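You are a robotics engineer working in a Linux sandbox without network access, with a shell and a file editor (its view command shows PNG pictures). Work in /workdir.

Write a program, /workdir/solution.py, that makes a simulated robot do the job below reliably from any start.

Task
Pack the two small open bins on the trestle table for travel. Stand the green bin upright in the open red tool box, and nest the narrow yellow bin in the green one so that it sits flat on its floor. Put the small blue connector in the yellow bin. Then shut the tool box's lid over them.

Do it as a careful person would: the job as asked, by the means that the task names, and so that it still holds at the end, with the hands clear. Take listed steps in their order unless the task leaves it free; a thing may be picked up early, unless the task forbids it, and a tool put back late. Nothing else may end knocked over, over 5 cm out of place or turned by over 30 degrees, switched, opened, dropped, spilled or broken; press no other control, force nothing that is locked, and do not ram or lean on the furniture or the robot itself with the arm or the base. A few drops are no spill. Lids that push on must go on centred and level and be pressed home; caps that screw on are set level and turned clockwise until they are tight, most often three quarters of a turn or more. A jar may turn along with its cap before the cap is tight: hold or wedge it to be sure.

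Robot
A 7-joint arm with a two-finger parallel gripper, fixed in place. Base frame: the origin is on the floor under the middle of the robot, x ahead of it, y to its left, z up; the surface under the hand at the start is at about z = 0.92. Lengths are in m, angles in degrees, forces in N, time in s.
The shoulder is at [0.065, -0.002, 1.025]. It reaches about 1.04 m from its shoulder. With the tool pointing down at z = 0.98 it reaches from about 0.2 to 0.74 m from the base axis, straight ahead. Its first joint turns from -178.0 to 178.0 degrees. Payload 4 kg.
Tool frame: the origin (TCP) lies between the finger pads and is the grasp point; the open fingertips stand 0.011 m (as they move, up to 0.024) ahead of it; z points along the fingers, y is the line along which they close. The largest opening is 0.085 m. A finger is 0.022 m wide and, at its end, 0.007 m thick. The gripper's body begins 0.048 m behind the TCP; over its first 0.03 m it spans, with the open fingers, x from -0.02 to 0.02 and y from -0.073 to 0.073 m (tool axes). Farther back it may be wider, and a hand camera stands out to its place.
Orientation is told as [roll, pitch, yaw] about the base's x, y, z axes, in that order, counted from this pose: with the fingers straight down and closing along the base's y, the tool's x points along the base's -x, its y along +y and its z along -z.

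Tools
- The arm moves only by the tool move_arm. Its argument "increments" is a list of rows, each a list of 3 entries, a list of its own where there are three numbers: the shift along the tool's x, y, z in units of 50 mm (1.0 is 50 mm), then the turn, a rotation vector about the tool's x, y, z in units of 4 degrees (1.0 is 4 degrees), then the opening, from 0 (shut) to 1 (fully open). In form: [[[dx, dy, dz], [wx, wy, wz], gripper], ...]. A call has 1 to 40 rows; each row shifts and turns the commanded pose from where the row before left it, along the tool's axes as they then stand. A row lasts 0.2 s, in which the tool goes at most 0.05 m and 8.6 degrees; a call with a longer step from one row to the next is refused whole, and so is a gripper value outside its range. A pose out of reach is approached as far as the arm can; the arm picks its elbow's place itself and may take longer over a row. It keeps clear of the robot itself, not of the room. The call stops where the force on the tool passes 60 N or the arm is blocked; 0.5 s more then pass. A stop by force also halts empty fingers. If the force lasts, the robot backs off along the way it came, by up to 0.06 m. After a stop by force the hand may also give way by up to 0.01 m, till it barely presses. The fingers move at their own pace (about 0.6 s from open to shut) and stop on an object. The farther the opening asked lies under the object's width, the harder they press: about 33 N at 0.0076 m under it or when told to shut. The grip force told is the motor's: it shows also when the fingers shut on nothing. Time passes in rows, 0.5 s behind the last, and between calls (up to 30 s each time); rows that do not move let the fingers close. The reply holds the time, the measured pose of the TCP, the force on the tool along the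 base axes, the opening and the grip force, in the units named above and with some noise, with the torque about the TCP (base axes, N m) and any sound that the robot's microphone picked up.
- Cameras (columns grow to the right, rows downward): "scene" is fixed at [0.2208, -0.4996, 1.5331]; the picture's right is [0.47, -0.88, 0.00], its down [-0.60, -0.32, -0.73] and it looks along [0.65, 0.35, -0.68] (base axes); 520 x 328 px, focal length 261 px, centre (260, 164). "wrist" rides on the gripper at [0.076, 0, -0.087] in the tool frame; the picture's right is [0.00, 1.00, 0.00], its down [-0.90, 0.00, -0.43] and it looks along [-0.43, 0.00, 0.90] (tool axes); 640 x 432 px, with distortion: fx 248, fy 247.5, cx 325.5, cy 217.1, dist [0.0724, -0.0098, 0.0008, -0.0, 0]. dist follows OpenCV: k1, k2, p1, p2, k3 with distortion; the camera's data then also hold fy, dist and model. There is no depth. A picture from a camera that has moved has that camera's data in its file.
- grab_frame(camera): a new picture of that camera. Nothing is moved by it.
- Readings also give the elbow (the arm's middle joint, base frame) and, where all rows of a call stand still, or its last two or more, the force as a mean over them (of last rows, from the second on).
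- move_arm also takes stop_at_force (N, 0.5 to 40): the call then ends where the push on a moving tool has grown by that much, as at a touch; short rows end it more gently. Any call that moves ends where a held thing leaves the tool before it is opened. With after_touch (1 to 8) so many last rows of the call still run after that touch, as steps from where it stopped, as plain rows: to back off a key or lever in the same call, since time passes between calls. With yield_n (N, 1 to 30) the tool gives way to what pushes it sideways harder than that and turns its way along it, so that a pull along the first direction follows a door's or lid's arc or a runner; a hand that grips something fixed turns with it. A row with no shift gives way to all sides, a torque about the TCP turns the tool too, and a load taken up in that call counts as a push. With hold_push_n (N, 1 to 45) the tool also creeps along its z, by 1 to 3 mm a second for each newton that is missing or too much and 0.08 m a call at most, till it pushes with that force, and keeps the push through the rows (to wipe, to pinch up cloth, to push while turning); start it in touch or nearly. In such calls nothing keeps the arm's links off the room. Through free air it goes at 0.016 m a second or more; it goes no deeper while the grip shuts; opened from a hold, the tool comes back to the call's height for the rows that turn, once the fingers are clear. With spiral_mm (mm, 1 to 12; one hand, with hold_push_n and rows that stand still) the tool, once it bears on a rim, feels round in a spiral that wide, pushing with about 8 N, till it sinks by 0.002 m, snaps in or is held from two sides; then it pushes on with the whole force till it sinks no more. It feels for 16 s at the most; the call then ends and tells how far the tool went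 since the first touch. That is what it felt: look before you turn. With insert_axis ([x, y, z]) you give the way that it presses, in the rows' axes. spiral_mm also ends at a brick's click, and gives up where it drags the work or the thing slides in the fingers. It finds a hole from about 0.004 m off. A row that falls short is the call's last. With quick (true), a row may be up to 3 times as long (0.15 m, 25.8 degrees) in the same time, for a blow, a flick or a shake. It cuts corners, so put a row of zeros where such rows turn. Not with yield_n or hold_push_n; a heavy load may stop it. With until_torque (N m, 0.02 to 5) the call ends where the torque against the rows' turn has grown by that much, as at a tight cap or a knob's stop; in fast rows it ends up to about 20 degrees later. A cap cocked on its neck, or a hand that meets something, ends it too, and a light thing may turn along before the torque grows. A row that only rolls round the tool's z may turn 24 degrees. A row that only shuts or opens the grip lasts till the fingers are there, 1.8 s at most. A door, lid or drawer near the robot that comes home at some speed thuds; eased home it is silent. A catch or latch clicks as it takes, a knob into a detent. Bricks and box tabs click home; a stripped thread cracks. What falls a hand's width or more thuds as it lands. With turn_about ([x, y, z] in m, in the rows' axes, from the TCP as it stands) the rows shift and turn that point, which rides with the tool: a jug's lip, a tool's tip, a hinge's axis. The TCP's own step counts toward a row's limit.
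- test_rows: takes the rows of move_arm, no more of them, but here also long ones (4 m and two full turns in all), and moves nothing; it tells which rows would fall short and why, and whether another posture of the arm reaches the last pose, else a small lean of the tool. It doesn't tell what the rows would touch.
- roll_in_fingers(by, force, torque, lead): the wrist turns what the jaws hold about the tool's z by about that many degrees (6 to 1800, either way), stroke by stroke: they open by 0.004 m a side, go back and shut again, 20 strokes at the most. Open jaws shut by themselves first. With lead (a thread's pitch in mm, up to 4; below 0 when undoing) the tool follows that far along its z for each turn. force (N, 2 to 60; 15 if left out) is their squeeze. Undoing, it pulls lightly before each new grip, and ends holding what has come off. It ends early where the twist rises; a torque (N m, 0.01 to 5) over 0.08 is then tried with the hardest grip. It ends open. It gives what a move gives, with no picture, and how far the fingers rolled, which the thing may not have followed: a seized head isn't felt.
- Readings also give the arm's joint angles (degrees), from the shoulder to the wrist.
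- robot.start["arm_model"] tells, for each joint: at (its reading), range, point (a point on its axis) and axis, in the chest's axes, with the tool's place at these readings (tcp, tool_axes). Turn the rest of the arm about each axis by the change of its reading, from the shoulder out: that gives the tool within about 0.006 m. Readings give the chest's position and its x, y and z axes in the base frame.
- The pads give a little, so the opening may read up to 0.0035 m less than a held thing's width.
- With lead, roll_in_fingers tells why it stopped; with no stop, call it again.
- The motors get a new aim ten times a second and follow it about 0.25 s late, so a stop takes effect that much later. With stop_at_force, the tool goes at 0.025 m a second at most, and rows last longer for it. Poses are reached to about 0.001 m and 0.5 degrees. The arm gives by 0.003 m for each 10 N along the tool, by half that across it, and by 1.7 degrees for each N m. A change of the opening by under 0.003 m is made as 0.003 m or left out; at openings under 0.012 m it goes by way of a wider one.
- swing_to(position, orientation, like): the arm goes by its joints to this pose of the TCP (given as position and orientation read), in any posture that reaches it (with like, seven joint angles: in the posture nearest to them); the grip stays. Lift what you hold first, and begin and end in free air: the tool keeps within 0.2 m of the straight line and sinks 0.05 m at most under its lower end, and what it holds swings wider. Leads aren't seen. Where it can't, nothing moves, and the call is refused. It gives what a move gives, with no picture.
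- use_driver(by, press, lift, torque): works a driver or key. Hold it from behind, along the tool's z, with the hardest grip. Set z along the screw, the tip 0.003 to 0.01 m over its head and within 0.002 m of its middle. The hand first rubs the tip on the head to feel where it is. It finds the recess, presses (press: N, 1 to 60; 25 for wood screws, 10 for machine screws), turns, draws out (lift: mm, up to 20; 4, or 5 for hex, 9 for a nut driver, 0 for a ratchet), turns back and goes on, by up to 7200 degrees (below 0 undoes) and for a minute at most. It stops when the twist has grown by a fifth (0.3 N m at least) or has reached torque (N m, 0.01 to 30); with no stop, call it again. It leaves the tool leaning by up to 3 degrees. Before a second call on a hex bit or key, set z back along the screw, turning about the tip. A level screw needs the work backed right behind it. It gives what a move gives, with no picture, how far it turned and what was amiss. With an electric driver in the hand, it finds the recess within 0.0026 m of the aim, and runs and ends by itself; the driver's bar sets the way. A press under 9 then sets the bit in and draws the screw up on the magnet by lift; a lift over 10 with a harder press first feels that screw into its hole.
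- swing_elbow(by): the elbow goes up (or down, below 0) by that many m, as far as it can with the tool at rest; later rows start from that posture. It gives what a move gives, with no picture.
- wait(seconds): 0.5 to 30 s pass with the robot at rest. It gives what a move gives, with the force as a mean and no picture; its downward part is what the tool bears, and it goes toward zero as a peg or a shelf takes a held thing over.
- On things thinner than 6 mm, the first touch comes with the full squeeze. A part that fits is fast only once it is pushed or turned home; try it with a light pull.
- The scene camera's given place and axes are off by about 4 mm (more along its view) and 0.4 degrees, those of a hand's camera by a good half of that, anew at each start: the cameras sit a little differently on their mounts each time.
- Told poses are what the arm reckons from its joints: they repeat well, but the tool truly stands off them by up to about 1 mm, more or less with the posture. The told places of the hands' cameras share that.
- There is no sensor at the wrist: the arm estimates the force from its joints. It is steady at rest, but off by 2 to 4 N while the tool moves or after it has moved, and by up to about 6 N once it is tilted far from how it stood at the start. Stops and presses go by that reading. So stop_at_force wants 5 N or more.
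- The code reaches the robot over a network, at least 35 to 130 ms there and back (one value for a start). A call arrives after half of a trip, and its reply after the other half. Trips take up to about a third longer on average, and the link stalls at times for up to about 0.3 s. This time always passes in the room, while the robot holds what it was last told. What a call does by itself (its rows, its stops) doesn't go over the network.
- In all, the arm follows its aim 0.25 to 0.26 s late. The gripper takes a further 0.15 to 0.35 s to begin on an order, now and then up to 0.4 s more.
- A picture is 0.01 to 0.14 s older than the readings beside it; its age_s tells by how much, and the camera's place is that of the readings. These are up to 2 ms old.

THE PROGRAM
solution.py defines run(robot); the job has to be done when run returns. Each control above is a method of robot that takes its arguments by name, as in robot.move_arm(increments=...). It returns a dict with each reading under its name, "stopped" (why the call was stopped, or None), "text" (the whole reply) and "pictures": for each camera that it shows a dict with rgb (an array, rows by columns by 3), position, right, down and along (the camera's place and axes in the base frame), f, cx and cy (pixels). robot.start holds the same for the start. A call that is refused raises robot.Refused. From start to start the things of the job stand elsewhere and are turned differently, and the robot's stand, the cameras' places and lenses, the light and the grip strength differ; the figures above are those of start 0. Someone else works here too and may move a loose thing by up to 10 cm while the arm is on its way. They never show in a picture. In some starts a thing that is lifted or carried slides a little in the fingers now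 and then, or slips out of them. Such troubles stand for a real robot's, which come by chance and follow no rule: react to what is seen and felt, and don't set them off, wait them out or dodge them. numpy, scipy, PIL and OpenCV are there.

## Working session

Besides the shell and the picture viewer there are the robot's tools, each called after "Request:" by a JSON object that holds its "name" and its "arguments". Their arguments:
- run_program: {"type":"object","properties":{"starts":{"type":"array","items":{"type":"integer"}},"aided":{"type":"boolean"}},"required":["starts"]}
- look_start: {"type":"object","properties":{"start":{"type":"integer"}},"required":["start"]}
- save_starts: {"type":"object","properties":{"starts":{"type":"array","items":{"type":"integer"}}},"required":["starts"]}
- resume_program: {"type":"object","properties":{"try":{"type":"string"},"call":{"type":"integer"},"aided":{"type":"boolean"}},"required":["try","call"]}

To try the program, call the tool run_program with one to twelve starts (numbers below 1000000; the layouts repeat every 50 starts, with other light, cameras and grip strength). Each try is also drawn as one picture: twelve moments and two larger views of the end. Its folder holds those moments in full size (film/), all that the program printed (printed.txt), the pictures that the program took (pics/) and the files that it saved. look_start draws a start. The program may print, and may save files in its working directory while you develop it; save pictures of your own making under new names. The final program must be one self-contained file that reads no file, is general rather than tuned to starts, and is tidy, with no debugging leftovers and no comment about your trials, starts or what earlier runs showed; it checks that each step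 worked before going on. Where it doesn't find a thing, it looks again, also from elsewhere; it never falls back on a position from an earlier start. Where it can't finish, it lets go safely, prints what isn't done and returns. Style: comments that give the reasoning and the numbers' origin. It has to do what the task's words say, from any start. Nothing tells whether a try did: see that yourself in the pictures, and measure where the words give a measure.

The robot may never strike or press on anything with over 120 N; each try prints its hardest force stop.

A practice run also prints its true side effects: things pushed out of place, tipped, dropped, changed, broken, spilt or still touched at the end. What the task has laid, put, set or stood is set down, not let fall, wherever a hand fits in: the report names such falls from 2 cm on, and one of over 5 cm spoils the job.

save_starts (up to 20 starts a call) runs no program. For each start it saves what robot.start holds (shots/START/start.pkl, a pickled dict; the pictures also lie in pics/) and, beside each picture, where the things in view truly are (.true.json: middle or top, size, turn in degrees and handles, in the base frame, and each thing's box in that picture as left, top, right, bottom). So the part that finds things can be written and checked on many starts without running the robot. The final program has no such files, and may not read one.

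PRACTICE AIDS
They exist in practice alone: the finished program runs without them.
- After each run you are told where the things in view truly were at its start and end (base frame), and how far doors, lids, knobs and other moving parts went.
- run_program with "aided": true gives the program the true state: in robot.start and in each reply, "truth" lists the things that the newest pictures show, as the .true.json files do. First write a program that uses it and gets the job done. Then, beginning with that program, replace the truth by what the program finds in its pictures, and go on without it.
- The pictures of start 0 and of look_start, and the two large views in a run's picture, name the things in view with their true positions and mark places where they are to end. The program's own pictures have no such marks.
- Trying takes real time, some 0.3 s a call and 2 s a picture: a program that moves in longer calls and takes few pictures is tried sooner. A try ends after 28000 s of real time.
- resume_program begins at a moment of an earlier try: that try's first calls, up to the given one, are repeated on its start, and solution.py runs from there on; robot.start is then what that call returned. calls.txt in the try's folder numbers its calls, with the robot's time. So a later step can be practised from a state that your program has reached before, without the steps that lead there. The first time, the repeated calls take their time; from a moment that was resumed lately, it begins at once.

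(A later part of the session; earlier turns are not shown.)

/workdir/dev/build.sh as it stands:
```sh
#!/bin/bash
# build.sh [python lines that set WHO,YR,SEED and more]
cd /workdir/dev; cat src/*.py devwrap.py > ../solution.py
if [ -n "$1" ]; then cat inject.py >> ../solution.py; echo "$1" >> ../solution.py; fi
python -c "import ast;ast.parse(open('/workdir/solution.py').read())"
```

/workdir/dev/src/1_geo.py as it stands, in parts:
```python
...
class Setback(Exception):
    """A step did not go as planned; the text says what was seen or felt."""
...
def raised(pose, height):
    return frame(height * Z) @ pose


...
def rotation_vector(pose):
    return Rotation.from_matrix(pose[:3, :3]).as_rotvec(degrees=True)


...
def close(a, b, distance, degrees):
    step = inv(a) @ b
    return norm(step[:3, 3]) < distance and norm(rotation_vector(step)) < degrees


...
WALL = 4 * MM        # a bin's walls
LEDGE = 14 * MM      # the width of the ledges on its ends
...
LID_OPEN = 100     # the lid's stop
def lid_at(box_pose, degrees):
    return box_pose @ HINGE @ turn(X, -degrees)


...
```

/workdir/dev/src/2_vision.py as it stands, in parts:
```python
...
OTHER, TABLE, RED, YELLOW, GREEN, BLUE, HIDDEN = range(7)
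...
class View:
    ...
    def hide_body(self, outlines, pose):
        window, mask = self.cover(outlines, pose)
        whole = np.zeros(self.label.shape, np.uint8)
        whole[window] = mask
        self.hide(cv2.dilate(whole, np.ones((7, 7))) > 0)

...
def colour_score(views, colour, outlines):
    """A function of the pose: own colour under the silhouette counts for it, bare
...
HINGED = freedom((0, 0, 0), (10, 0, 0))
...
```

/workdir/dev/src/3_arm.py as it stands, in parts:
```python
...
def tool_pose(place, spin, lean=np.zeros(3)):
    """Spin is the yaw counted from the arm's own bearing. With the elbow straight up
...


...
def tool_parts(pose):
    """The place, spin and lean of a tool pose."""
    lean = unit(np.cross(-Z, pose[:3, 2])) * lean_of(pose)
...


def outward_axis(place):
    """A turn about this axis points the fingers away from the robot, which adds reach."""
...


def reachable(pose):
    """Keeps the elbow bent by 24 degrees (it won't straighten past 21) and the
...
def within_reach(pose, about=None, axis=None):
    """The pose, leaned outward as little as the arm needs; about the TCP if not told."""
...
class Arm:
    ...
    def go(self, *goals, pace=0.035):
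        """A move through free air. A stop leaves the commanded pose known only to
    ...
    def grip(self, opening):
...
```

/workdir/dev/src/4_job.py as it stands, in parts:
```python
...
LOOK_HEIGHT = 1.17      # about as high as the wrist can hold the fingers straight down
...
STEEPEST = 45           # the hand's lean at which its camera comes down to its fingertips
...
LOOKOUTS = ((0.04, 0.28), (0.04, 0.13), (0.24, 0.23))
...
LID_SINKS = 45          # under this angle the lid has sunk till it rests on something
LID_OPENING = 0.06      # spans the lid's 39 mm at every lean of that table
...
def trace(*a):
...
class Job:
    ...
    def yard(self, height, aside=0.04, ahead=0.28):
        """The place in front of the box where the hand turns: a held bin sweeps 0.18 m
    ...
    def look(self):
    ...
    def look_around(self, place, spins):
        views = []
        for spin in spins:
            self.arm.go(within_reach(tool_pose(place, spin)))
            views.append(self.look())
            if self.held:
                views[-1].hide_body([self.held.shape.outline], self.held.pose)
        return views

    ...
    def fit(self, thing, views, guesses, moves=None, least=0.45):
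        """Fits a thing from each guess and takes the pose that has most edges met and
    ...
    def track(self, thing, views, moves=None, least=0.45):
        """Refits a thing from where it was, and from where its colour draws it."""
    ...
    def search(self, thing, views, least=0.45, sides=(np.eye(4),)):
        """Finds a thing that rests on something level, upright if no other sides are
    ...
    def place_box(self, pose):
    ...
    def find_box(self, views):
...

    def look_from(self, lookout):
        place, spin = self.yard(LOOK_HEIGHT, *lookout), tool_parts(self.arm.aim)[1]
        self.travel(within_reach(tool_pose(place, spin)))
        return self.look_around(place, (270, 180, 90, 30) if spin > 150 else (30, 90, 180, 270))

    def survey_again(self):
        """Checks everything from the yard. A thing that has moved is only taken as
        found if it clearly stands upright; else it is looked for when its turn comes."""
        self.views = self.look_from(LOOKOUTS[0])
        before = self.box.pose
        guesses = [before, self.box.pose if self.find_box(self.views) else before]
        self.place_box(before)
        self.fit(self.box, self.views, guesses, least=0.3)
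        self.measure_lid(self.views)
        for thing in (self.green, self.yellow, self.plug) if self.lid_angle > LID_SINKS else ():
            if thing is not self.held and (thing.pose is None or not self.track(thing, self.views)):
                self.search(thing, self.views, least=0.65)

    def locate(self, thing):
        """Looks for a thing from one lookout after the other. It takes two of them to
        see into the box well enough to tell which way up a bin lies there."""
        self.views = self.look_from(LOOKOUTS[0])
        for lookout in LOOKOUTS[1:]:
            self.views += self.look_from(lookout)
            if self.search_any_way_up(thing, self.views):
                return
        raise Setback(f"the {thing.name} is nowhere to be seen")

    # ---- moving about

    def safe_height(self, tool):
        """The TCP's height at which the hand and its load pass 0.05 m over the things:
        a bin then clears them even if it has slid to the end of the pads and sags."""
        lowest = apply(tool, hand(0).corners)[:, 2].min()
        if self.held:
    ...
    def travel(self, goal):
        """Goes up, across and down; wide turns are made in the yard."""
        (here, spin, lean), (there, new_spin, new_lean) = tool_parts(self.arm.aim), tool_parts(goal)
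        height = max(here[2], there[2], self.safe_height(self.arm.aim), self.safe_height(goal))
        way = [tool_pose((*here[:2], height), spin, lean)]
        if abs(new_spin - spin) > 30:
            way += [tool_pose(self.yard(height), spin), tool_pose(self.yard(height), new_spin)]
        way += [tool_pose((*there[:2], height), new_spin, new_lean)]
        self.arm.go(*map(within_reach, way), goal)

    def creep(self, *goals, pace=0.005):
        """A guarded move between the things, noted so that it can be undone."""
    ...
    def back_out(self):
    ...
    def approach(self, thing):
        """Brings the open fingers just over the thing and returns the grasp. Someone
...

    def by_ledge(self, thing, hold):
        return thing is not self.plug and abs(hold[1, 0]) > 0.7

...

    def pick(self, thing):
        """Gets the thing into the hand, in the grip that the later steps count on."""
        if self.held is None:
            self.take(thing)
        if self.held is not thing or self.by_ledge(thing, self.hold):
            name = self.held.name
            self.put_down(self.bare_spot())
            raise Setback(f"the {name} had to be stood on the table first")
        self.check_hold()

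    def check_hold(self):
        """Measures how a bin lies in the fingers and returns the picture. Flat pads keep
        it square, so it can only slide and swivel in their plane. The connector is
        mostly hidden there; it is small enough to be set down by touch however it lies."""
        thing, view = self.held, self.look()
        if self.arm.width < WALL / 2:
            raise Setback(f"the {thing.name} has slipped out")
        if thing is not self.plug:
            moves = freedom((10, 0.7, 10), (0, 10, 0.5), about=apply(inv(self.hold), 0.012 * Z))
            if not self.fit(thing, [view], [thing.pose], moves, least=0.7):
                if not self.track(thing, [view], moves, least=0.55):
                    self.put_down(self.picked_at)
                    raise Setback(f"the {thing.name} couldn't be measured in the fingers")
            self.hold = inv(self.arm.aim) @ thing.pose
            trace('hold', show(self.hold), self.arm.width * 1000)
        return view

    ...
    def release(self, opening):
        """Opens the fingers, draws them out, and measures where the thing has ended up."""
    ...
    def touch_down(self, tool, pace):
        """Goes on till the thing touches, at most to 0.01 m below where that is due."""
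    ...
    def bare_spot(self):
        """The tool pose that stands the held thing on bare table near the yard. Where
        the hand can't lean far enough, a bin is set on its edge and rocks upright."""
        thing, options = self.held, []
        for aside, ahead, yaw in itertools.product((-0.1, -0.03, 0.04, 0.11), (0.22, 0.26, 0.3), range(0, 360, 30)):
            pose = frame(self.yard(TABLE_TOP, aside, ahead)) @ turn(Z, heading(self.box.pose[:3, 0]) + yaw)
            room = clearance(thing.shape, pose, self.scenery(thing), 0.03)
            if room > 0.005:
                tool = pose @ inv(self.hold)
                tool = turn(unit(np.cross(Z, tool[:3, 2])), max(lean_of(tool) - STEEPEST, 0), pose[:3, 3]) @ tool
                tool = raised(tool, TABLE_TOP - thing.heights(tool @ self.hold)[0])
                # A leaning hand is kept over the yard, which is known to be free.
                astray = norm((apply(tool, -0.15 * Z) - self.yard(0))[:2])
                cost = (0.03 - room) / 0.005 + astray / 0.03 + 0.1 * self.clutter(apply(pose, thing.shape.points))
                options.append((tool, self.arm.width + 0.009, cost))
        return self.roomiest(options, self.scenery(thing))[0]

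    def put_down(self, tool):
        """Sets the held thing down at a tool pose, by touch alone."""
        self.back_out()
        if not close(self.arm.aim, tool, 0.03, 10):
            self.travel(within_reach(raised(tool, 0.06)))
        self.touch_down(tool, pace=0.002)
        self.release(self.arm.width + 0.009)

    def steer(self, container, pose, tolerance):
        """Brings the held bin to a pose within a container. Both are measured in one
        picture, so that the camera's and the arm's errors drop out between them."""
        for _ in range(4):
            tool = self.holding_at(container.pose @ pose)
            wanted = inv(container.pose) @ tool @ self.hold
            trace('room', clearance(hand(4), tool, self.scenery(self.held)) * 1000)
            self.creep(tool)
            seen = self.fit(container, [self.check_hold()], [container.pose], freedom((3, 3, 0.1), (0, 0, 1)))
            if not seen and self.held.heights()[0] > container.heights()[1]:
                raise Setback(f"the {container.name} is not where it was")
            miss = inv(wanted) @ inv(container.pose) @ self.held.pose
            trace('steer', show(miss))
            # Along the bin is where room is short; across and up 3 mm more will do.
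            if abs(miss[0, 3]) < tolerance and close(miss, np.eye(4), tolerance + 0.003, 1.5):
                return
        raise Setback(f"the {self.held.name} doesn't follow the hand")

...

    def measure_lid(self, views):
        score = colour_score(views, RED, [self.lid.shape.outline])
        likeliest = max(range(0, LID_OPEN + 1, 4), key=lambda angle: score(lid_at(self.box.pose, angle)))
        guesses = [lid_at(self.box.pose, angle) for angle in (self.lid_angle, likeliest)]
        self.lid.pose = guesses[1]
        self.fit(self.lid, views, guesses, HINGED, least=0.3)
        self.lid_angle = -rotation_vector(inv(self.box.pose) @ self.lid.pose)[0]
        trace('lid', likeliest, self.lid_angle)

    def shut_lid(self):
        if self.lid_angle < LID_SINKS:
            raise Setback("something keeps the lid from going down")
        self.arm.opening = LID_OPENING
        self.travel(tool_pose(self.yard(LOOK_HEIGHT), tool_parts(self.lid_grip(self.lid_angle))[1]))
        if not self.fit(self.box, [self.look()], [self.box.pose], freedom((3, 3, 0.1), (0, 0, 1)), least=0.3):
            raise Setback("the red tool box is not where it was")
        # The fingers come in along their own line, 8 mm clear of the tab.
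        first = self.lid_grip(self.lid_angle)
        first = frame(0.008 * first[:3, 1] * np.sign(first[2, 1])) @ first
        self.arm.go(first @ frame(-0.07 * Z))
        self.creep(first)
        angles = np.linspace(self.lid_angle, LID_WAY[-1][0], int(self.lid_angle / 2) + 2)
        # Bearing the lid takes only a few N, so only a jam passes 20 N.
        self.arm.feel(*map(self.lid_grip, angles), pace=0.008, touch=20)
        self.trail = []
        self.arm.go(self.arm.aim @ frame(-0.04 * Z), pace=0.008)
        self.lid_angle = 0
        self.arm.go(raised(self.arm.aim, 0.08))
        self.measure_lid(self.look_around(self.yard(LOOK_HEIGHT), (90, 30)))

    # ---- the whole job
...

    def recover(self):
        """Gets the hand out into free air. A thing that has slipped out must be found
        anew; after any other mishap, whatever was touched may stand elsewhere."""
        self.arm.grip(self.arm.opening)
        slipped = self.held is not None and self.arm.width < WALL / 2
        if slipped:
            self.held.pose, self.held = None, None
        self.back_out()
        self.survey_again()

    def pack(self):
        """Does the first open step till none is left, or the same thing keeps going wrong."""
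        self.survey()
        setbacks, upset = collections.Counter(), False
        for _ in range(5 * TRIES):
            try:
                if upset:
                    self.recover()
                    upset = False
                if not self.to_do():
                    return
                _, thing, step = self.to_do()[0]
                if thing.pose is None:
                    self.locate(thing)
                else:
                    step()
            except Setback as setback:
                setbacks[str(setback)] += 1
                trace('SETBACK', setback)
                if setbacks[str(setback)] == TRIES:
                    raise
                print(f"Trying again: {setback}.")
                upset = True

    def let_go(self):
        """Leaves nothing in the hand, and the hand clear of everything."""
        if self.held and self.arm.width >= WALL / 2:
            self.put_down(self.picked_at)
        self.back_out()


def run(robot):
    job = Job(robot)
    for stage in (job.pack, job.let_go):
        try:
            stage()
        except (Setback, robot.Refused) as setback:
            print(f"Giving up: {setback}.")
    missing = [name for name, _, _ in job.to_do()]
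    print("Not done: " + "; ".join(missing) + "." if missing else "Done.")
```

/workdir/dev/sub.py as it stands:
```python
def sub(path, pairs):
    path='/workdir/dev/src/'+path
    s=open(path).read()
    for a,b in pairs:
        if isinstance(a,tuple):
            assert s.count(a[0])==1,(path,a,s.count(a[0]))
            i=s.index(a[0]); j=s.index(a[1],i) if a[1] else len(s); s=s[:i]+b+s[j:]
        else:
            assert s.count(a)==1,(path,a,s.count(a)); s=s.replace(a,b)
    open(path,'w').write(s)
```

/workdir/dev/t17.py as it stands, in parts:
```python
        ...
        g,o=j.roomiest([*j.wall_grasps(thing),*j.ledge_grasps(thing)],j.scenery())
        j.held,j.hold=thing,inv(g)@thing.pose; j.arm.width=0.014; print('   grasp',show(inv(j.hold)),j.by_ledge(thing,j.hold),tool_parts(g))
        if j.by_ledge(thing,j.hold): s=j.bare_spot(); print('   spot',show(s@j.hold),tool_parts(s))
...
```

View /workdir/dev/c.png

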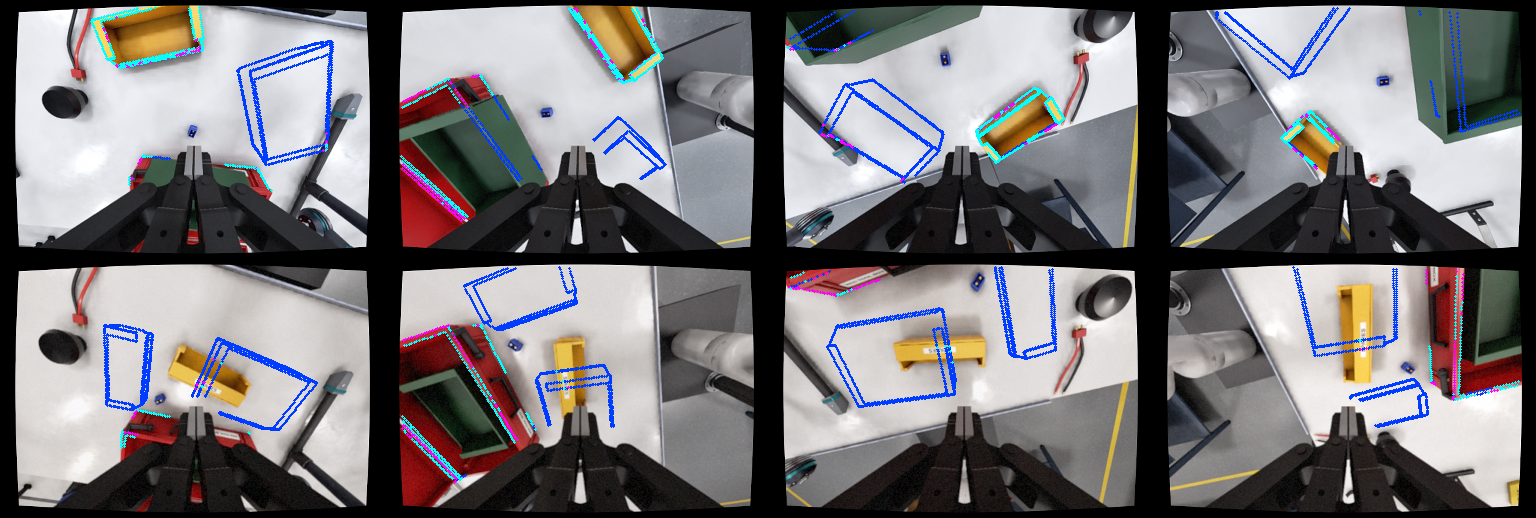

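```bash
cd /workdir/dev; python - <<'EOF'
from sub import sub
sub('4_job.py',[
("""            views.append(self.look())
            if self.held:
                views[-1].hide_body([self.held.shape.outline], self.held.pose)
""","""            views.append(self.look())
"""),
(("    def look_from(self","    def locate(self"),'''    def look_from(self, lookout):
        place, spin = self.yard(LOOK_HEIGHT, *lookout), tool_parts(self.arm.aim)[1]
        self.travel(within_reach(tool_pose(place, spin)))
        return self.look_around(place, (270, 180, 90) if spin > 180 else (90, 180, 270))

    def check_box(self, views=()):
        """Refits the box and its lid, adding a slanting view that shows both whole.
        A box that seems to have moved by much more than 0.1 m is a false find."""
        place, before = self.yard(LOOK_HEIGHT), self.box.pose
        self.travel(tool_pose(place, 90, STEEPEST * outward_axis(place)))
        views, guesses = [*views, self.look()], [before]
        if self.find_box(views) and close(self.box.pose, before, 0.15, 30):
            guesses.append(self.box.pose)
        self.place_box(before)
        self.fit(self.box, views, guesses, least=0.3)
        score = colour_score(views[-1:], RED, [self.lid.shape.outline])
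        likeliest = max(range(0, LID_OPEN + 1, 4), key=lambda angle: score(lid_at(self.box.pose, angle)))
        guesses = [lid_at(self.box.pose, angle) for angle in (self.lid_angle, likeliest)]
        self.lid.pose = guesses[1]
        self.fit(self.lid, views[-1:], guesses, HINGED, least=0.3)
        self.lid_angle = -rotation_vector(inv(self.box.pose) @ self.lid.pose)[0]
        trace('lid', likeliest, self.lid_angle)
        return views

    def survey_again(self):
        """Checks everything from the yard. A thing that has moved is only taken as
        found if it clearly stands upright; else it is looked for when its turn comes."""
        self.views = self.check_box(self.look_from(LOOKOUTS[0]))
        if self.lid_angle > LID_SINKS:
            for thing in (self.green, self.yellow, self.plug):
                if thing.pose is None or not self.track(thing, self.views):
                    self.search(thing, self.views, least=0.65)

'''),
(("        self.views = self.look_from(LOOKOUTS[0])\n        for lookout","            if self.search_any_way_up"),'''        self.views = self.check_box(self.look_from(LOOKOUTS[0]))
        for lookout in LOOKOUTS[1:]:
            self.views += self.look_from(lookout)
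'''),
('''        """Goes up, across and down; wide turns are made in the yard."""
''','''        """Goes up, across and down; wide turns are made in the yard."""
        if not reachable(goal):
            raise Setback("a place is out of the arm's reach")
'''),
(("    def by_ledge(self","    def check_hold"),'''    def pick(self, thing):
        """Grips the thing and lifts it a little, to see that it comes and how it hangs."""
        grasp, opening = self.approach(thing), self.arm.opening
        self.failed_grasps.append(grasp)
        self.creep(grasp)
        self.arm.grip(0)
        trace('grip', self.arm.width * 1000)
        hold = inv(self.arm.aim) @ thing.pose
        by_ledge = thing is not self.plug and abs(hold[1, 0]) > 0.7    # the fingers close along the bin
        thickest = 0.024 if thing is self.plug else LEDGE if by_ledge else WALL
        if not WALL / 2 < self.arm.width < thickest + 0.004:
            self.arm.grip(opening)
            raise Setback(f"the fingers didn't shut on the {thing.name}")
        self.held, self.hold, self.picked_at, self.trail = thing, hold, self.arm.aim, []
        self.failed_grasps.pop()
        self.arm.go(within_reach(raised(self.arm.aim, 0.015)), pace=0.008)
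        if by_ledge:
            raise Setback(f"the {thing.name} has to be stood on the table to take it by its tall wall")
        self.check_hold()

'''),
("""                    self.put_down(self.picked_at)
""",""),
("""        the hand can't lean far enough, a bin is set on its edge and rocks upright.\"\"\"
        thing, options = self.held, []
""","""        the hand can't lean far enough, a bin is set on its edge and rocks upright.
        The last resort is the place that the thing was taken from.\"\"\"
        thing, opening = self.held, self.arm.width + 0.009
        options = [(self.picked_at, opening, 20)]
"""),
("options.append((tool, self.arm.width + 0.009, cost))","options.append((tool, opening, cost))"),
(("    def put_down(self","    def steer("),""),
(("    def measure_lid(self","        # The fingers come in"),'''    def shut_lid(self):
        self.arm.opening = LID_OPENING
        self.check_box()
        if self.lid_angle < LID_SINKS:
            raise Setback("something keeps the lid from going down")
'''),
("        self.measure_lid(self.look_around(self.yard(LOOK_HEIGHT), (90, 30)))\n","        self.check_box()\n"),
(("    def recover(self","    def pack(self"),'''    def let_go(self):
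        """Gets the hand out from between the things and sets what it holds on the table,
        by touch alone. A thing that has slipped out has to be found anew."""
        self.arm.grip(self.arm.opening)
        if self.held and self.arm.width < WALL / 2:
            self.held.pose, self.held = None, None
        self.back_out()
        if self.held:
            tool = self.bare_spot()
            self.travel(within_reach(raised(tool, 0.06)))
            self.touch_down(tool, pace=0.002)
            self.release(self.arm.width + 0.009)

'''),
("""                    self.recover()
""","""                    self.let_go()
                    self.survey_again()     # whatever was touched may stand elsewhere
"""),
(("""
    def let_go(self):
        \"\"\"Leaves nothing""","\n\ndef run(robot)"),""),
])
EOF
grep -n "self.held" src/4_job.py | wc -l; tail -32 src/4_job.py; sed -i 's/j.by_ledge(thing,j.hold)/(abs(j.hold[1,0])>.7)/g; s/j.arm.width=0.014;/j.arm.width=0.014; j.picked_at=g;/' t17.py
./build.sh "WHO=['green','yellow']; YR=(-0.16,-0.04); SEED=1"
```

```text
22
        setbacks, upset = collections.Counter(), False
        for _ in range(5 * TRIES):
            try:
                if upset:
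                    self.let_go()
                    self.survey_again()     # whatever was touched may stand elsewhere
                    upset = False
                if not self.to_do():
                    return
                _, thing, step = self.to_do()[0]
                if thing.pose is None:
                    self.locate(thing)
                else:
                    step()
            except Setback as setback:
                setbacks[str(setback)] += 1
                trace('SETBACK', setback)
                if setbacks[str(setback)] == TRIES:
                    raise
                print(f"Trying again: {setback}.")
                upset = True


def run(robot):
    job = Job(robot)
    for stage in (job.pack, job.let_go):
        try:
            stage()
        except (Setback, robot.Refused) as setback:
            print(f"Giving up: {setback}.")
    missing = [name for name, _, _ in job.to_do()]
    print("Not done: " + "; ".join(missing) + "." if missing else "Done.")
```

Request:
{"name": "run_program", "arguments": {"starts": [19,23,25,28], "aided": true}}

```text
start 19: the program ran to its end; ended at 274 s after 135 calls; force stops 0; side effects: none; picture: runs/015_start19/film.png
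truly, at the start (base frame, m): parts bin middle [0.388, 0.049, 0.96], turned -154.0 degrees; red tool box inside top [0.68, -0.1, 0.927], turned -90.0 degrees; parts bin middle [0.302, -0.227, 0.947], turned 108.0 degrees; battery connector middle [0.483, -0.137, 0.932], turned 166.0 degrees; red tool box lid middle [0.828, -0.1, 1.105], turned to 100.0 degrees (shut 0.0, open 100.0); red tool box latch middle [0.57, -0.235, 0.994], turned to 80.0 degrees (shut 0.0, open 80.0); red tool box middle [0.67, -0.1, 0.964], turned -90.0 degrees; hexacopter fifth motor middle [0.629, 0.152, 1.039], turned to 0.0 degrees (shut 0.0, open 360.0); far right folding arm middle [0.606, 0.213, 1.195], turned to -0.0 degrees (shut 0.0, open 72.0); satellite antenna middle [0.44, -0.4, 0.949], turned -90.0 degrees; battery lead middle [0.321, -0.369, 0.93], turned -90.0 degrees; hexacopter fourth motor middle [0.274, 0.261, 1.044], turned to 0.0 degrees (shut 0.0, open 360.0); right folding arm middle [0.331, 0.305, 1.193], turned to -0.0 degrees (shut 0.0, open 70.0)
truly, at the end (base frame, m): red tool box lid middle [0.678, -0.1, 1.036], turned to -0.0 degrees (shut 0.0, open 100.0); red tool box latch middle [0.57, -0.235, 0.994], turned to 80.0 degrees (shut 0.0, open 80.0); satellite antenna middle [0.44, -0.4, 0.949], turned -90.0 degrees; battery lead middle [0.321, -0.369, 0.93], turned -90.0 degrees; red tool box middle [0.67, -0.1, 0.964], turned -90.0 degrees; hexacopter fifth motor middle [0.629, 0.152, 1.039], turned to 0.0 degrees (shut 0.0, open 360.0); far right folding arm middle [0.606, 0.213, 1.195], turned to -0.0 degrees (shut 0.0, open 72.0)
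truly, parts that move: red tool box lid turns from 0 (shut) to 100 (open) degrees: 100 at the start, -0 to 100 on the way, -0 at the end; red tool box latch turns from 0 (shut) to 80 (open) degrees: 80 at the start, 80 to 80 on the way, 80 at the end; hexacopter fifth motor turns from 0 (shut) to 360 (open) degrees: 0 at the start, 0 to 0 on the way, 0 at the end; far right folding arm turns from 0 (shut) to 72 (open) degrees: -0 at the start, -0 to -0 on the way, -0 at the end; hexacopter fourth motor turns from 0 (shut) to 360 (open) degrees: 0 at the start, 0 to 0 on the way, 0 at the end; right folding arm turns from 0 (shut) to 70 (open) degrees: -0 at the start, -0 to -0 on the way, -0 at the end; flat blue case latch turns from 0 (shut) to 80 (open) degrees: -0 at the start, -0 to -0 on the way, -0 at the end; far left folding arm turns from 0 (shut) to 64 (open) degrees: -0 at the start, -0 to -0 on the way, -0 at the end
Trying again: the held thing left the tool.
Done.

start 23: the program ran to its end; ended at 231 s after 112 calls; force stops 0; side effects: g bin was dropped, not set down; parts bin was let fall 12 cm into its place; picture: runs/015_start23/film.png
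truly, at the start (base frame, m): parts bin middle [0.36, 0.0, 0.96], turned -90.0 degrees; red tool box inside top [0.68, -0.1, 0.927], turned -90.0 degrees; parts bin middle [0.404, -0.209, 0.947], turned -176.0 degrees; battery connector middle [0.4, -0.145, 0.932], turned 174.0 degrees; red tool box lid middle [0.828, -0.1, 1.105], turned to 100.0 degrees (shut 0.0, open 100.0); red tool box latch middle [0.57, -0.235, 0.994], turned to 80.0 degrees (shut 0.0, open 80.0); red tool box middle [0.67, -0.1, 0.964], turned -90.0 degrees; hexacopter fifth motor middle [0.629, 0.152, 1.039], turned to 0.0 degrees (shut 0.0, open 360.0); far right folding arm middle [0.606, 0.213, 1.195], turned to -0.0 degrees (shut 0.0, open 72.0); satellite antenna middle [0.44, -0.4, 0.949], turned -90.0 degrees; battery lead middle [0.321, -0.369, 0.93], turned -90.0 degrees; hexacopter fourth motor middle [0.274, 0.261, 1.044], turned to 0.0 degrees (shut 0.0, open 360.0); right folding arm middle [0.331, 0.305, 1.193], turned to -0.0 degrees (shut 0.0, open 70.0)
truly, at the end (base frame, m): red tool box lid middle [0.678, -0.1, 1.036], turned to -0.0 degrees (shut 0.0, open 100.0); red tool box latch middle [0.57, -0.235, 0.994], turned to 80.0 degrees (shut 0.0, open 80.0); satellite antenna middle [0.44, -0.4, 0.949], turned -90.0 degrees; battery lead middle [0.321, -0.369, 0.93], turned -90.0 degrees; red tool box middle [0.67, -0.1, 0.964], turned -90.0 degrees; hexacopter fifth motor middle [0.629, 0.152, 1.039], turned to 0.0 degrees (shut 0.0, open 360.0); far right folding arm middle [0.606, 0.213, 1.195], turned to -0.0 degrees (shut 0.0, open 72.0); hexacopter fourth motor middle [0.274, 0.261, 1.044], turned to 0.0 degrees (shut 0.0, open 360.0)
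truly, parts that move: red tool box lid turns from 0 (shut) to 100 (open) degrees: 100 at the start, -0 to 100 on the way, -0 at the end; red tool box latch turns from 0 (shut) to 80 (open) degrees: 80 at the start, 80 to 80 on the way, 80 at the end; hexacopter fifth motor turns from 0 (shut) to 360 (open) degrees: 0 at the start, 0 to 0 on the way, 0 at the end; far right folding arm turns from 0 (shut) to 72 (open) degrees: -0 at the start, -0 to -0 on the way, -0 at the end; hexacopter fourth motor turns from 0 (shut) to 360 (open) degrees: 0 at the start, 0 to 0 on the way, 0 at the end; right folding arm turns from 0 (shut) to 70 (open) degrees: -0 at the start, -0 to -0 on the way, -0 at the end; far left folding arm turns from 0 (shut) to 64 (open) degrees: -0 at the start, -0 to -0 on the way, -0 at the end
Trying again: the held thing left the tool.
Done.

start 25: the program ran to its end; ended at 232 s after 115 calls; force stops 0; side effects: g bin was dropped, not set down; parts bin was let fall 12 cm into its place; picture: runs/015_start25/film.png
truly, at the start (base frame, m): parts bin middle [0.388, 0.002, 0.96], turned -82.0 degrees; red tool box inside top [0.73, -0.1, 0.927], turned -90.0 degrees; parts bin middle [0.38, -0.179, 0.947], turned 16.0 degrees; battery connector middle [0.626, -0.333, 0.932], turned 141.0 degrees; red tool box lid middle [0.878, -0.1, 1.105], turned to 100.0 degrees (shut 0.0, open 100.0); red tool box latch middle [0.62, -0.235, 0.994], turned to 80.0 degrees (shut 0.0, open 80.0); red tool box middle [0.72, -0.1, 0.964], turned -90.0 degrees; hexacopter fifth motor middle [0.679, 0.152, 1.039], turned to 0.0 degrees (shut 0.0, open 360.0); far right folding arm middle [0.656, 0.213, 1.195], turned to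 -0.0 degrees (shut 0.0, open 72.0); satellite antenna middle [0.49, -0.4, 0.949], turned -90.0 degrees; battery lead middle [0.371, -0.369, 0.93], turned -90.0 degrees; hexacopter fourth motor middle [0.324, 0.261, 1.044], turned to 0.0 degrees (shut 0.0, open 360.0); right folding arm middle [0.381, 0.305, 1.193], turned to -0.0 degrees (shut 0.0, open 70.0)
truly, at the end (base frame, m): red tool box lid middle [0.728, -0.1, 1.036], turned to -0.0 degrees (shut 0.0, open 100.0); red tool box latch middle [0.62, -0.235, 0.994], turned to 80.0 degrees (shut 0.0, open 80.0); satellite antenna middle [0.49, -0.4, 0.949], turned -90.0 degrees; battery lead middle [0.371, -0.369, 0.93], turned -90.0 degrees; red tool box middle [0.72, -0.1, 0.964], turned -90.0 degrees; hexacopter fifth motor middle [0.679, 0.152, 1.039], turned to 0.0 degrees (shut 0.0, open 360.0); far right folding arm middle [0.656, 0.213, 1.195], turned to -0.0 degrees (shut 0.0, open 72.0); hexacopter fourth motor middle [0.324, 0.261, 1.044], turned to 0.0 degrees (shut 0.0, open 360.0)
truly, parts that move: red tool box lid turns from 0 (shut) to 100 (open) degrees: 100 at the start, -0 to 100 on the way, -0 at the end; red tool box latch turns from 0 (shut) to 80 (open) degrees: 80 at the start, 80 to 80 on the way, 80 at the end; hexacopter fifth motor turns from 0 (shut) to 360 (open) degrees: 0 at the start, 0 to 0 on the way, 0 at the end; far right folding arm turns from 0 (shut) to 72 (open) degrees: -0 at the start, -0 to -0 on the way, -0 at the end; hexacopter fourth motor turns from 0 (shut) to 360 (open) degrees: 0 at the start, 0 to 0 on the way, 0 at the end; right folding arm turns from 0 (shut) to 70 (open) degrees: -0 at the start, -0 to -0 on the way, -0 at the end; far left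 folding arm turns from 0 (shut) to 64 (open) degrees: -0 at the start, -0 to -0 on the way, -0 at the end; hexacopter sixth motor turns from 0 (shut) to 360 (open) degrees: 0 at the start, 0 to 0 on the way, 0 at the end
Trying again: the held thing left the tool.
Done.

start 28: the program ran to its end; ended at 680 s after 383 calls; force stops 0; side effects: none; picture: runs/015_start28/film.png
truly, at the start (base frame, m): parts bin middle [0.425, 0.066, 0.96], turned 97.0 degrees; red tool box inside top [0.68, -0.05, 0.927], turned -90.0 degrees; parts bin middle [0.361, -0.158, 0.947], turned 55.0 degrees; battery connector middle [0.535, -0.331, 0.932], turned -141.0 degrees; red tool box lid middle [0.828, -0.05, 1.105], turned to 100.0 degrees (shut 0.0, open 100.0); red tool box latch middle [0.57, -0.185, 0.994], turned to 80.0 degrees (shut 0.0, open 80.0); battery lead middle [0.321, -0.319, 0.93], turned -90.0 degrees; red tool box middle [0.67, -0.05, 0.964], turned -90.0 degrees; satellite antenna middle [0.44, -0.35, 0.949], turned -90.0 degrees; hexacopter fifth motor middle [0.629, 0.202, 1.039], turned to 0.0 degrees (shut 0.0, open 360.0); hexacopter fourth motor middle [0.274, 0.311, 1.044], turned to 0.0 degrees (shut 0.0, open 360.0); right folding arm middle [0.331, 0.355, 1.193], turned to -0.0 degrees (shut 0.0, open 70.0)
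truly, at the end (base frame, m): red tool box lid middle [0.678, -0.05, 1.036], turned to -0.0 degrees (shut 0.0, open 100.0); red tool box latch middle [0.57, -0.185, 0.994], turned to 80.0 degrees (shut 0.0, open 80.0); satellite antenna middle [0.44, -0.35, 0.949], turned -90.0 degrees; battery lead middle [0.321, -0.319, 0.93], turned -90.0 degrees; red tool box middle [0.67, -0.05, 0.964], turned -90.0 degrees; hexacopter fifth motor middle [0.629, 0.202, 1.039], turned to 0.0 degrees (shut 0.0, open 360.0); far right folding arm middle [0.606, 0.263, 1.195], turned to -0.0 degrees (shut 0.0, open 72.0); hexacopter fourth motor middle [0.274, 0.311, 1.044], turned to 0.0 degrees (shut 0.0, open 360.0); right folding arm middle [0.331, 0.355, 1.193], turned to -0.0 degrees (shut 0.0, open 70.0)
truly, parts that move: red tool box lid turns from 0 (shut) to 100 (open) degrees: 100 at the start, -0 to 100 on the way, -0 at the end; red tool box latch turns from 0 (shut) to 80 (open) degrees: 80 at the start, 80 to 80 on the way, 80 at the end; hexacopter fifth motor turns from 0 (shut) to 360 (open) degrees: 0 at the start, 0 to 0 on the way, 0 at the end; hexacopter fourth motor turns from 0 (shut) to 360 (open) degrees: 0 at the start, 0 to 0 on the way, 0 at the end; right folding arm turns from 0 (shut) to 70 (open) degrees: -0 at the start, -0 to -0 on the way, -0 at the end; far right folding arm turns from 0 (shut) to 72 (open) degrees: -0 at the start, -0 to -0 on the way, -0 at the end; far left folding arm turns from 0 (shut) to 64 (open) degrees: -0 at the start, -0 to -0 on the way, -0 at the end; hexacopter sixth motor turns from 0 (shut) to 360 (open) degrees: 0 at the start, 0 to 0 on the way, 0 at the end
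Trying again: the held thing left the tool.
Trying again: the green bin has to be stood on the table to take it by its tall wall.
Trying again: the green bin is not where it was a moment before.
Trying again: the green bin is not where it was a moment before.
Trying again: the green bin is not where it was a moment before.
Trying again: the green bin is not where it was a moment before.
Trying again: the green bin has to be stood on the table to take it by its tall wall.
Trying again: the held thing left the tool.
Done.
```

```bash
cd /workdir/dev; python summ.py 015; grep -h "fit red\|fit lid" ../runs/015_start{19,25}/trace.txt | cut -c1-120; grep -v "fit lid\|fit red\|fit blue\|fit yellow" ../runs/015_start28/trace.txt | awk '$2!="fit" || $4>0.55' | head -70 | cut -c1-140
```

```text
015_start19 g z0.967 t0 y z0.958 t0 p z0.947 t0 d1 | down 0.18* 2.28* 2.16* | room 15 8 15 15 15 15 13 | rm 8.0 8.0 8.0 8.0 4.5 | lid ['98.62', '99.47', '98.24', '-0.94']
     18 SETBACK the held thing left the tool [0.5224, -0.1189, 1.1326] t 44.6
015_start23 g z0.967 t0 y z0.958 t0 p z0.947 t0 d1 | down 3.73* 0.95* | room 15 15 15 15 15 13 | rm 8.0 8.0 8.0 4.5 | lid ['98.81', '99.99', '99.55', '-1.02']
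     18 SETBACK the held thing left the tool [0.5537, -0.1136, 1.1343] t 50.6
015_start25 g z0.967 t0 y z0.958 t0 p z0.947 t0 d5 | down 1.06* 1.59* | room 15 15 15 15 15 12 | rm 8.0 8.0 8.0 8.0 4.1 | lid ['98.90', '98.84', '98.33', '-0.88']
     18 SETBACK the held thing left the tool [0.5996, -0.1103, 1.1326] t 43.8
015_start28 g z0.967 t0 y z0.958 t0 p z0.947 t0 d1 | down -11.01 2.71* 1.12* 4.10* | room 15 15 15 15 15 15 15 | rm 8.0 8.0 8.0 8.0 8.0 8.0 8.0 8.0 8.0 8.0 8.0 8.0 8.0 8.0 8.0 8.0 8.0 8.0 8.0 8.0 8.0 8.0 8.0 8.0 8.0 8.0 8.0 8.0 8.0 8.0 8.0 8.0 8.0 8.0 8.0 8.0 8.0 4.5 | lid ['99.04', '99.27', '99.42', '98.67', '99.49', '99.10', '99.39', '99.49', '99.15', '98.80', '99.08', '99.34', '-0.90']
     18 SETBACK the held thing left the tool [0.4974, -0.0017, 1.152] t 48.2
     51 SETBACK the green bin has to be stood on the table to take it by its tall wall [0.4112, 0.0486, 1.0371] t 127.0
     95 SETBACK the green bin is not where it was a moment before [0.3124, 0.1166, 1.0437] t 208.4
     134 SETBACK the green bin is not where it was a moment before [0.3127, 0.1169, 1.0437] t 260.9
     172 SETBACK the green bin is not where it was a moment before [0.3118, 0.117, 1.0443] t 312.4
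     206 SETBACK the green bin is not where it was a moment before [0.312, 0.117, 1.0442] t 360.5
     243 SETBACK the green bin has to be stood on the table to take it by its tall wall [0.3124, 0.1158, 1.0147] t 412.8
     271 SETBACK the held thing left the tool [0.6122, -0.0502, 1.1321] t 473.7
28 fit red to 0.37 257 [-0.0 -0.6 0.1 0.0 0.0 0.1] err [0.8 -1.1 -0.4] yaw 0.1 tilt 0.0/0
28 fit lid 0.86 100 [0.0 -0.0 0.0 1.4 -0.0 -0.0] 
28 fit lid 0.86 100 [0.0 -0.0 0.0 1.4 -0.0 -0.0] 
37 fit red to 0.36 250 [0.2 0.3 0.0 0.0 0.0 -0.1] err [1.1 -1.3 -0.4] yaw -0.0 tilt 0.0/0
37 fit lid 0.79 91 [0.0 0.0 0.0 -0.9 -0.0 -0.0] 
37 fit lid 0.79 91 [0.0 -0.0 -0.0 0.5 0.0 -0.0] 
57 fit red to 0.97 57 [0.0 -1.7 0.0 0.0 0.0 -0.1] err [-0.5 -1.3 -0.4] yaw -0.1 tilt 0.0/0
59 fit red to 0.62 48 [0.0 1.3 0.0 0.0 0.0 -0.9] err [0.8 -1.2 -0.4] yaw -1.0 tilt 0.0/0
124 fit red to 0.65 188 [-0.8 -0.3 0.0 0.0 0.0 1.1] err [0.5 -0.6 -0.3] yaw 0.1 tilt 0.0/0
124 fit red to 0.64 186 [-0.3 -1.7 0.0 0.0 0.0 0.6] err [0.6 -0.5 -0.5] yaw 0.1 tilt 0.0/0
124 fit lid 0.81 92 [-0.0 0.0 0.0 1.2 0.0 0.0] 
124 fit lid 0.81 92 [0.0 0.0 0.0 1.8 0.0 0.0] 
132 fit red to 0.57 72 [-3.8 1.5 -0.0 0.0 0.0 -0.6] err [1.9 3.4 -0.3] yaw -0.5 tilt 0.0/0
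132 fit lid 0.68 165 [0.0 0.0 0.0 0.9 -0.0 0.0] 
132 fit lid 0.68 165 [0.0 0.0 0.0 0.9 -0.0 0.0] 
28 fit red to 0.69 494 [0.1 -0.1 0.0 0.0 0.0 -0.0] err [1.1 0.3 -0.4] yaw 0.1 tilt 0.0/0
28 fit red to 0.68 493 [-0.5 -1.0 0.1 0.0 0.0 0.1] err [1.1 0.2 -0.4] yaw 0.1 tilt 0.0/0
28 fit lid 0.95 118 [0.0 -0.0 0.0 1.1 -0.0 -0.0] 
28 fit lid 0.95 118 [0.0 -0.0 0.0 1.1 -0.0 -0.0] 
37 fit red to 0.67 478 [-0.3 -0.2 0.1 0.0 0.0 0.0] err [0.8 0.6 -0.3] yaw 0.1 tilt 0.0/0
37 fit red to 0.67 478 [-0.5 -2.0 0.1 0.0 0.0 0.1] err [0.9 0.5 -0.4] yaw 0.1 tilt 0.0/0
37 fit lid 0.92 114 [-0.0 0.0 0.0 0.1 -0.0 -0.0] 
37 fit lid 0.92 114 [0.0 0.0 0.0 1.2 -0.0 0.0] 
104 fit red to 0.66 189 [0.1 -0.5 0.0 0.0 0.0 0.3] err [0.4 0.5 -0.3] yaw 0.3 tilt 0.0/0
104 fit red to 0.64 185 [2.0 -2.8 0.1 0.0 0.0 0.3] err [0.6 0.5 -0.4] yaw 0.3 tilt 0.0/0
104 fit lid 0.90 101 [0.0 0.0 0.0 0.5 0.0 0.0] 
104 fit lid 0.90 101 [0.0 0.0 0.0 1.7 0.0 0.0] 
112 fit red to 0.62 83 [-2.9 0.8 0.0 0.0 0.0 -0.4] err [1.1 3.4 -0.3] yaw -0.0 tilt 0.0/0
112 fit red to 0.62 82 [-4.9 -2.2 0.0 0.0 0.0 -0.0] err [1.4 3.7 -0.5] yaw -0.0 tilt 0.0/0
112 fit lid 0.55 154 [-0.0 0.0 0.0 0.9 0.0 0.0] 
112 fit lid 0.55 154 [-0.0 0.0 0.0 0.9 0.0 0.0] 
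9 fit green  0.83 1176 [-2.7 0.4 0.2 0.0 0.0 -0.6] err [-0.5 0.7 0.2] yaw -0.1 tilt 0.0/0
9 fit green  0.83 1177 [-3.0 -3.9 0.2 0.0 0.0 1.4] err [-0.5 0.7 0.2] yaw -0.1 tilt 0.0/0
9 survey [-1.2 1.3 -5.8 -0.0 -0.3 -0.1] [68.3 82.2 88.1] err [0.2 -0.1 -0.5] yaw -0.1 tilt 0.0/0
9 roomiest room/cost/clutter/spin/lean [8.0 0.5 0.0 85.7 0.0] 24.00
11 fit green  0.78 235 [-0.5 -0.0 0.1 0.0 0.0 -0.1] err [-0.4 0.1 0.3] yaw -0.1 tilt 0.0/0
13 fit green  0.92 313 [0.5 0.2 0.3 0.0 0.0 0.0] err [-0.6 0.6 0.6] yaw -0.1 tilt 0.0/0
15 grip 3.80
17 fit green  0.65 161 [2.3 0.5 6.2 0.0 -2.0 0.3] err [-0.7 0.4 -2.2] yaw -0.6 tilt 2.0/0
17 hold [-1.3 -71.9 92.2 -0.8 178.0 0.0] 6.10
17 INJECT green [-48.5 -111.3 180.3]
18 SETBACK the held thing left the tool
28 lid 100 99.04
37 lid 100 99.27
44 fit green  0.78 1490 [-0.7 -2.4 1.3 -0.1 -0.2 0.2] err [-0.8 -0.1 0.1] yaw 0.4 tilt 90.2/90
44 fit green  0.57 1069 [0.6 4.7 1.2 2.0 1.0 -0.0] err [15.4 2.9 -6.2] yaw -179.6 tilt 104.0/90
44 fit green  0.76 1405 [0.1 0.0 0.1 0.0 0.0 0.0] err [-0.9 0.1 -0.0] yaw 0.4 tilt 90.0/90
44 roomiest room/cost/clutter/spin/lean [8.0 15.1 0.0 178.5 24.0] 30.00
46 fit green  0.84 305 [-0.5 0.1 0.5 0.0 0.0 0.0] err [-1.3 -0.5 -0.1] yaw 0.3 tilt 90.0/90
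48 fit green  0.78 201 [0.3 0.0 -0.2 -0.0 -0.1 -0.0] err [-1.2 -0.2 -0.1] yaw 0.4 tilt 90.0/90
50 grip 14.10
51 SETBACK the green bin has to be stood on the table to take it by its tall wall
52 roomiest room/cost/clutter/spin/lean [8.0 0.3 0.0 59.1 45.0] 23.10
54 set down -11.01 
61 fit green  0.78 422 [1.2 -1.6 -0.1 0.0 0.0 0.2] err [-1.5 0.7 -0.1] yaw -0.3 tilt 0.0/0
61 fit green  0.78 421 [-0.4 0.0 -0.4 -0.2 0.3 0.1] err [-1.5 0.9 -0.4] yaw -0.2 tilt 0.3/0
61 fit green  0.78 422 [-0.2 -2.0 1.7 0.2 -0.0 0.2] err [-1.5 0.9 -0.4] yaw -0.2 tilt 0.3/0
61 fit green  0.78 422 [0.2 -0.1 -0.1 0.0 0.0 -0.1] err [-1.5 0.7 -0.1] yaw -0.3 tilt 0.0/0
70 lid 100 99.42
70 fit green  0.82 887 [0.0 0.7 -0.1 -0.0 -0.0 0.1] err [-1.1 1.3 -0.1] yaw -0.2 tilt 0.0/0
70 roomiest room/cost/clutter/spin/lean [8.0 8.2 0.0 215.8 0.0] 30.00
74 roomiest room/cost/clutter/spin/lean [8.0 8.2 0.0 216.9 0.0] 30.00
76 fit green  0.74 344 [-0.2 0.0 0.2 0.0 0.0 -0.3] err [-1.3 -0.3 0.2] yaw 0.1 tilt 0.0/0
79 roomiest room/cost/clutter/spin/lean [8.0 8.2 0.0 216.5 0.0] 30.00
81 fit green  0.67 311 [-0.2 -0.0 0.1 -0.0 -0.0 0.2] err [-1.5 -0.3 0.3] yaw 0.3 tilt 0.0/0
83 roomiest room/cost/clutter/spin/lean [8.0 8.2 0.0 216.7 0.0] 30.00
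85 fit green  0.74 344 [0.1 -0.0 0.2 0.0 0.0 -0.2] err [-1.4 -0.3 0.4] yaw 0.1 tilt 0.0/0
87 roomiest room/cost/clutter/spin/lean [8.0 8.2 0.0 216.5 0.0] 30.00
89 fit green  0.68 313 [0.1 0.0 0.0 -0.0 -0.0 0.1] err [-1.3 -0.4 0.4] yaw 0.2 tilt 0.0/0
91 roomiest room/cost/clutter/spin/lean [8.0 8.2 0.0 216.6 0.0] 30.00
93 fit green  0.68 314 [-0.3 0.1 0.0 -0.0 -0.0 0.0] err [-1.5 -0.1 0.5] yaw 0.2 tilt 0.0/0
95 SETBACK the green bin is not where it was a moment before
105 lid 100 98.67
105 fit green  0.85 789 [-0.5 1.5 -0.1 0.0 0.0 -0.4] err [-1.2 1.4 0.4] yaw -0.2 tilt 0.0/0
105 roomiest room/cost/clutter/spin/lean [8.0 8.2 0.0 215.8 0.0] 30.00
107 fit green  0.57 263 [0.7 -1.4 0.0 -0.0 -0.0 0.5] err [-1.3 -0.1 0.4] yaw 0.3 tilt 0.0/0
109 roomiest room/cost/clutter/spin/lean [8.0 8.2 0.0 216.7 0.0] 30.00
111 fit green  0.69 318 [-0.0 -0.2 0.1 0.0 0.0 -0.0] err [-1.4 -0.3 0.5] yaw 0.3 tilt 0.0/0
113 roomiest room/cost/clutter/spin/lean [8.0 8.2 0.0 216.6 0.0] 30.00
115 fit green  0.71 325 [0.0 0.2 0.1 0.0 0.0 -0.1] err [-1.3 -0.1 0.5] yaw 0.2 tilt 0.0/0
118 roomiest room/cost/clutter/spin/lean [8.0 8.2 0.0 216.5 0.0] 30.00
121 fit green  0.63 292 [-0.1 -0.3 -0.1 -0.0 -0.0 0.0] err [-1.5 -0.3 0.5] yaw 0.2 tilt 0.0/0
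124 roomiest room/cost/clutter/spin/lean [8.0 8.2 0.0 216.6 0.0] 30.00
126 fit green  0.69 318 [-0.0 0.3 -0.0 0.0 0.0 -0.0] err [-1.4 -0.1 0.4] yaw 0.2 tilt 0.0/0
129 roomiest room/cost/clutter/spin/lean [8.0 8.2 0.0 216.5 0.0] 30.00
131 fit green  0.64 295 [0.2 -0.2 -0.0 -0.0 -0.0 0.0] err [-1.3 -0.4 0.4] yaw 0.2 tilt 0.0/0
134 SETBACK the green bin is not where it was a moment before
146 lid 100 99.49
146 fit green  0.85 796 [-0.6 1.6 -0.1 0.0 0.0 -0.4] err [-1.1 1.3 0.3] yaw -0.2 tilt 0.0/0
146 roomiest room/cost/clutter/spin/lean [8.0 8.2 0.0 215.8 0.0] 30.00
149 fit green  0.59 270 [0.8 -1.5 0.1 -0.0 -0.0 0.5] err [-1.2 -0.3 0.4] yaw 0.3 tilt 0.0/0
151 roomiest room/cost/clutter/spin/lean [8.0 8.2 0.0 216.7 0.0] 30.00
153 fit green  0.72 332 [-0.2 -0.2 0.0 0.0 0.0 -0.2] err [-1.4 -0.3 0.4] yaw 0.1 tilt 0.0/0
156 roomiest room/cost/clutter/spin/lean [8.0 8.2 0.0 216.5 0.0] 30.00
158 fit green  0.71 327 [0.1 0.0 0.0 0.0 0.0 -0.0] err [-1.3 -0.3 0.4] yaw 0.1 tilt 0.0/0
160 roomiest room/cost/clutter/spin/lean [8.0 8.2 0.0 216.5 0.0] 30.00
162 fit green  0.70 322 [0.0 0.2 0.0 -0.0 -0.0 0.2] err [-1.2 -0.2 0.4] yaw 0.2 tilt 0.0/0
164 roomiest room/cost/clutter/spin/lean [8.0 8.2 0.0 216.6 0.0] 30.00
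166 fit green  0.70 321 [-0.2 -0.1 -0.1 0.0 0.0 -0.1] err [-1.5 -0.3 0.4] yaw 0.1 tilt 0.0/0
168 roomiest room/cost/clutter/spin/lean [8.0 8.2 0.0 216.5 0.0] 30.00
170 fit green  0.73 334 [0.0 0.0 -0.1 -0.0 -0.0 0.1] err [-1.4 -0.3 0.3] yaw 0.2 tilt 0.0/0
```

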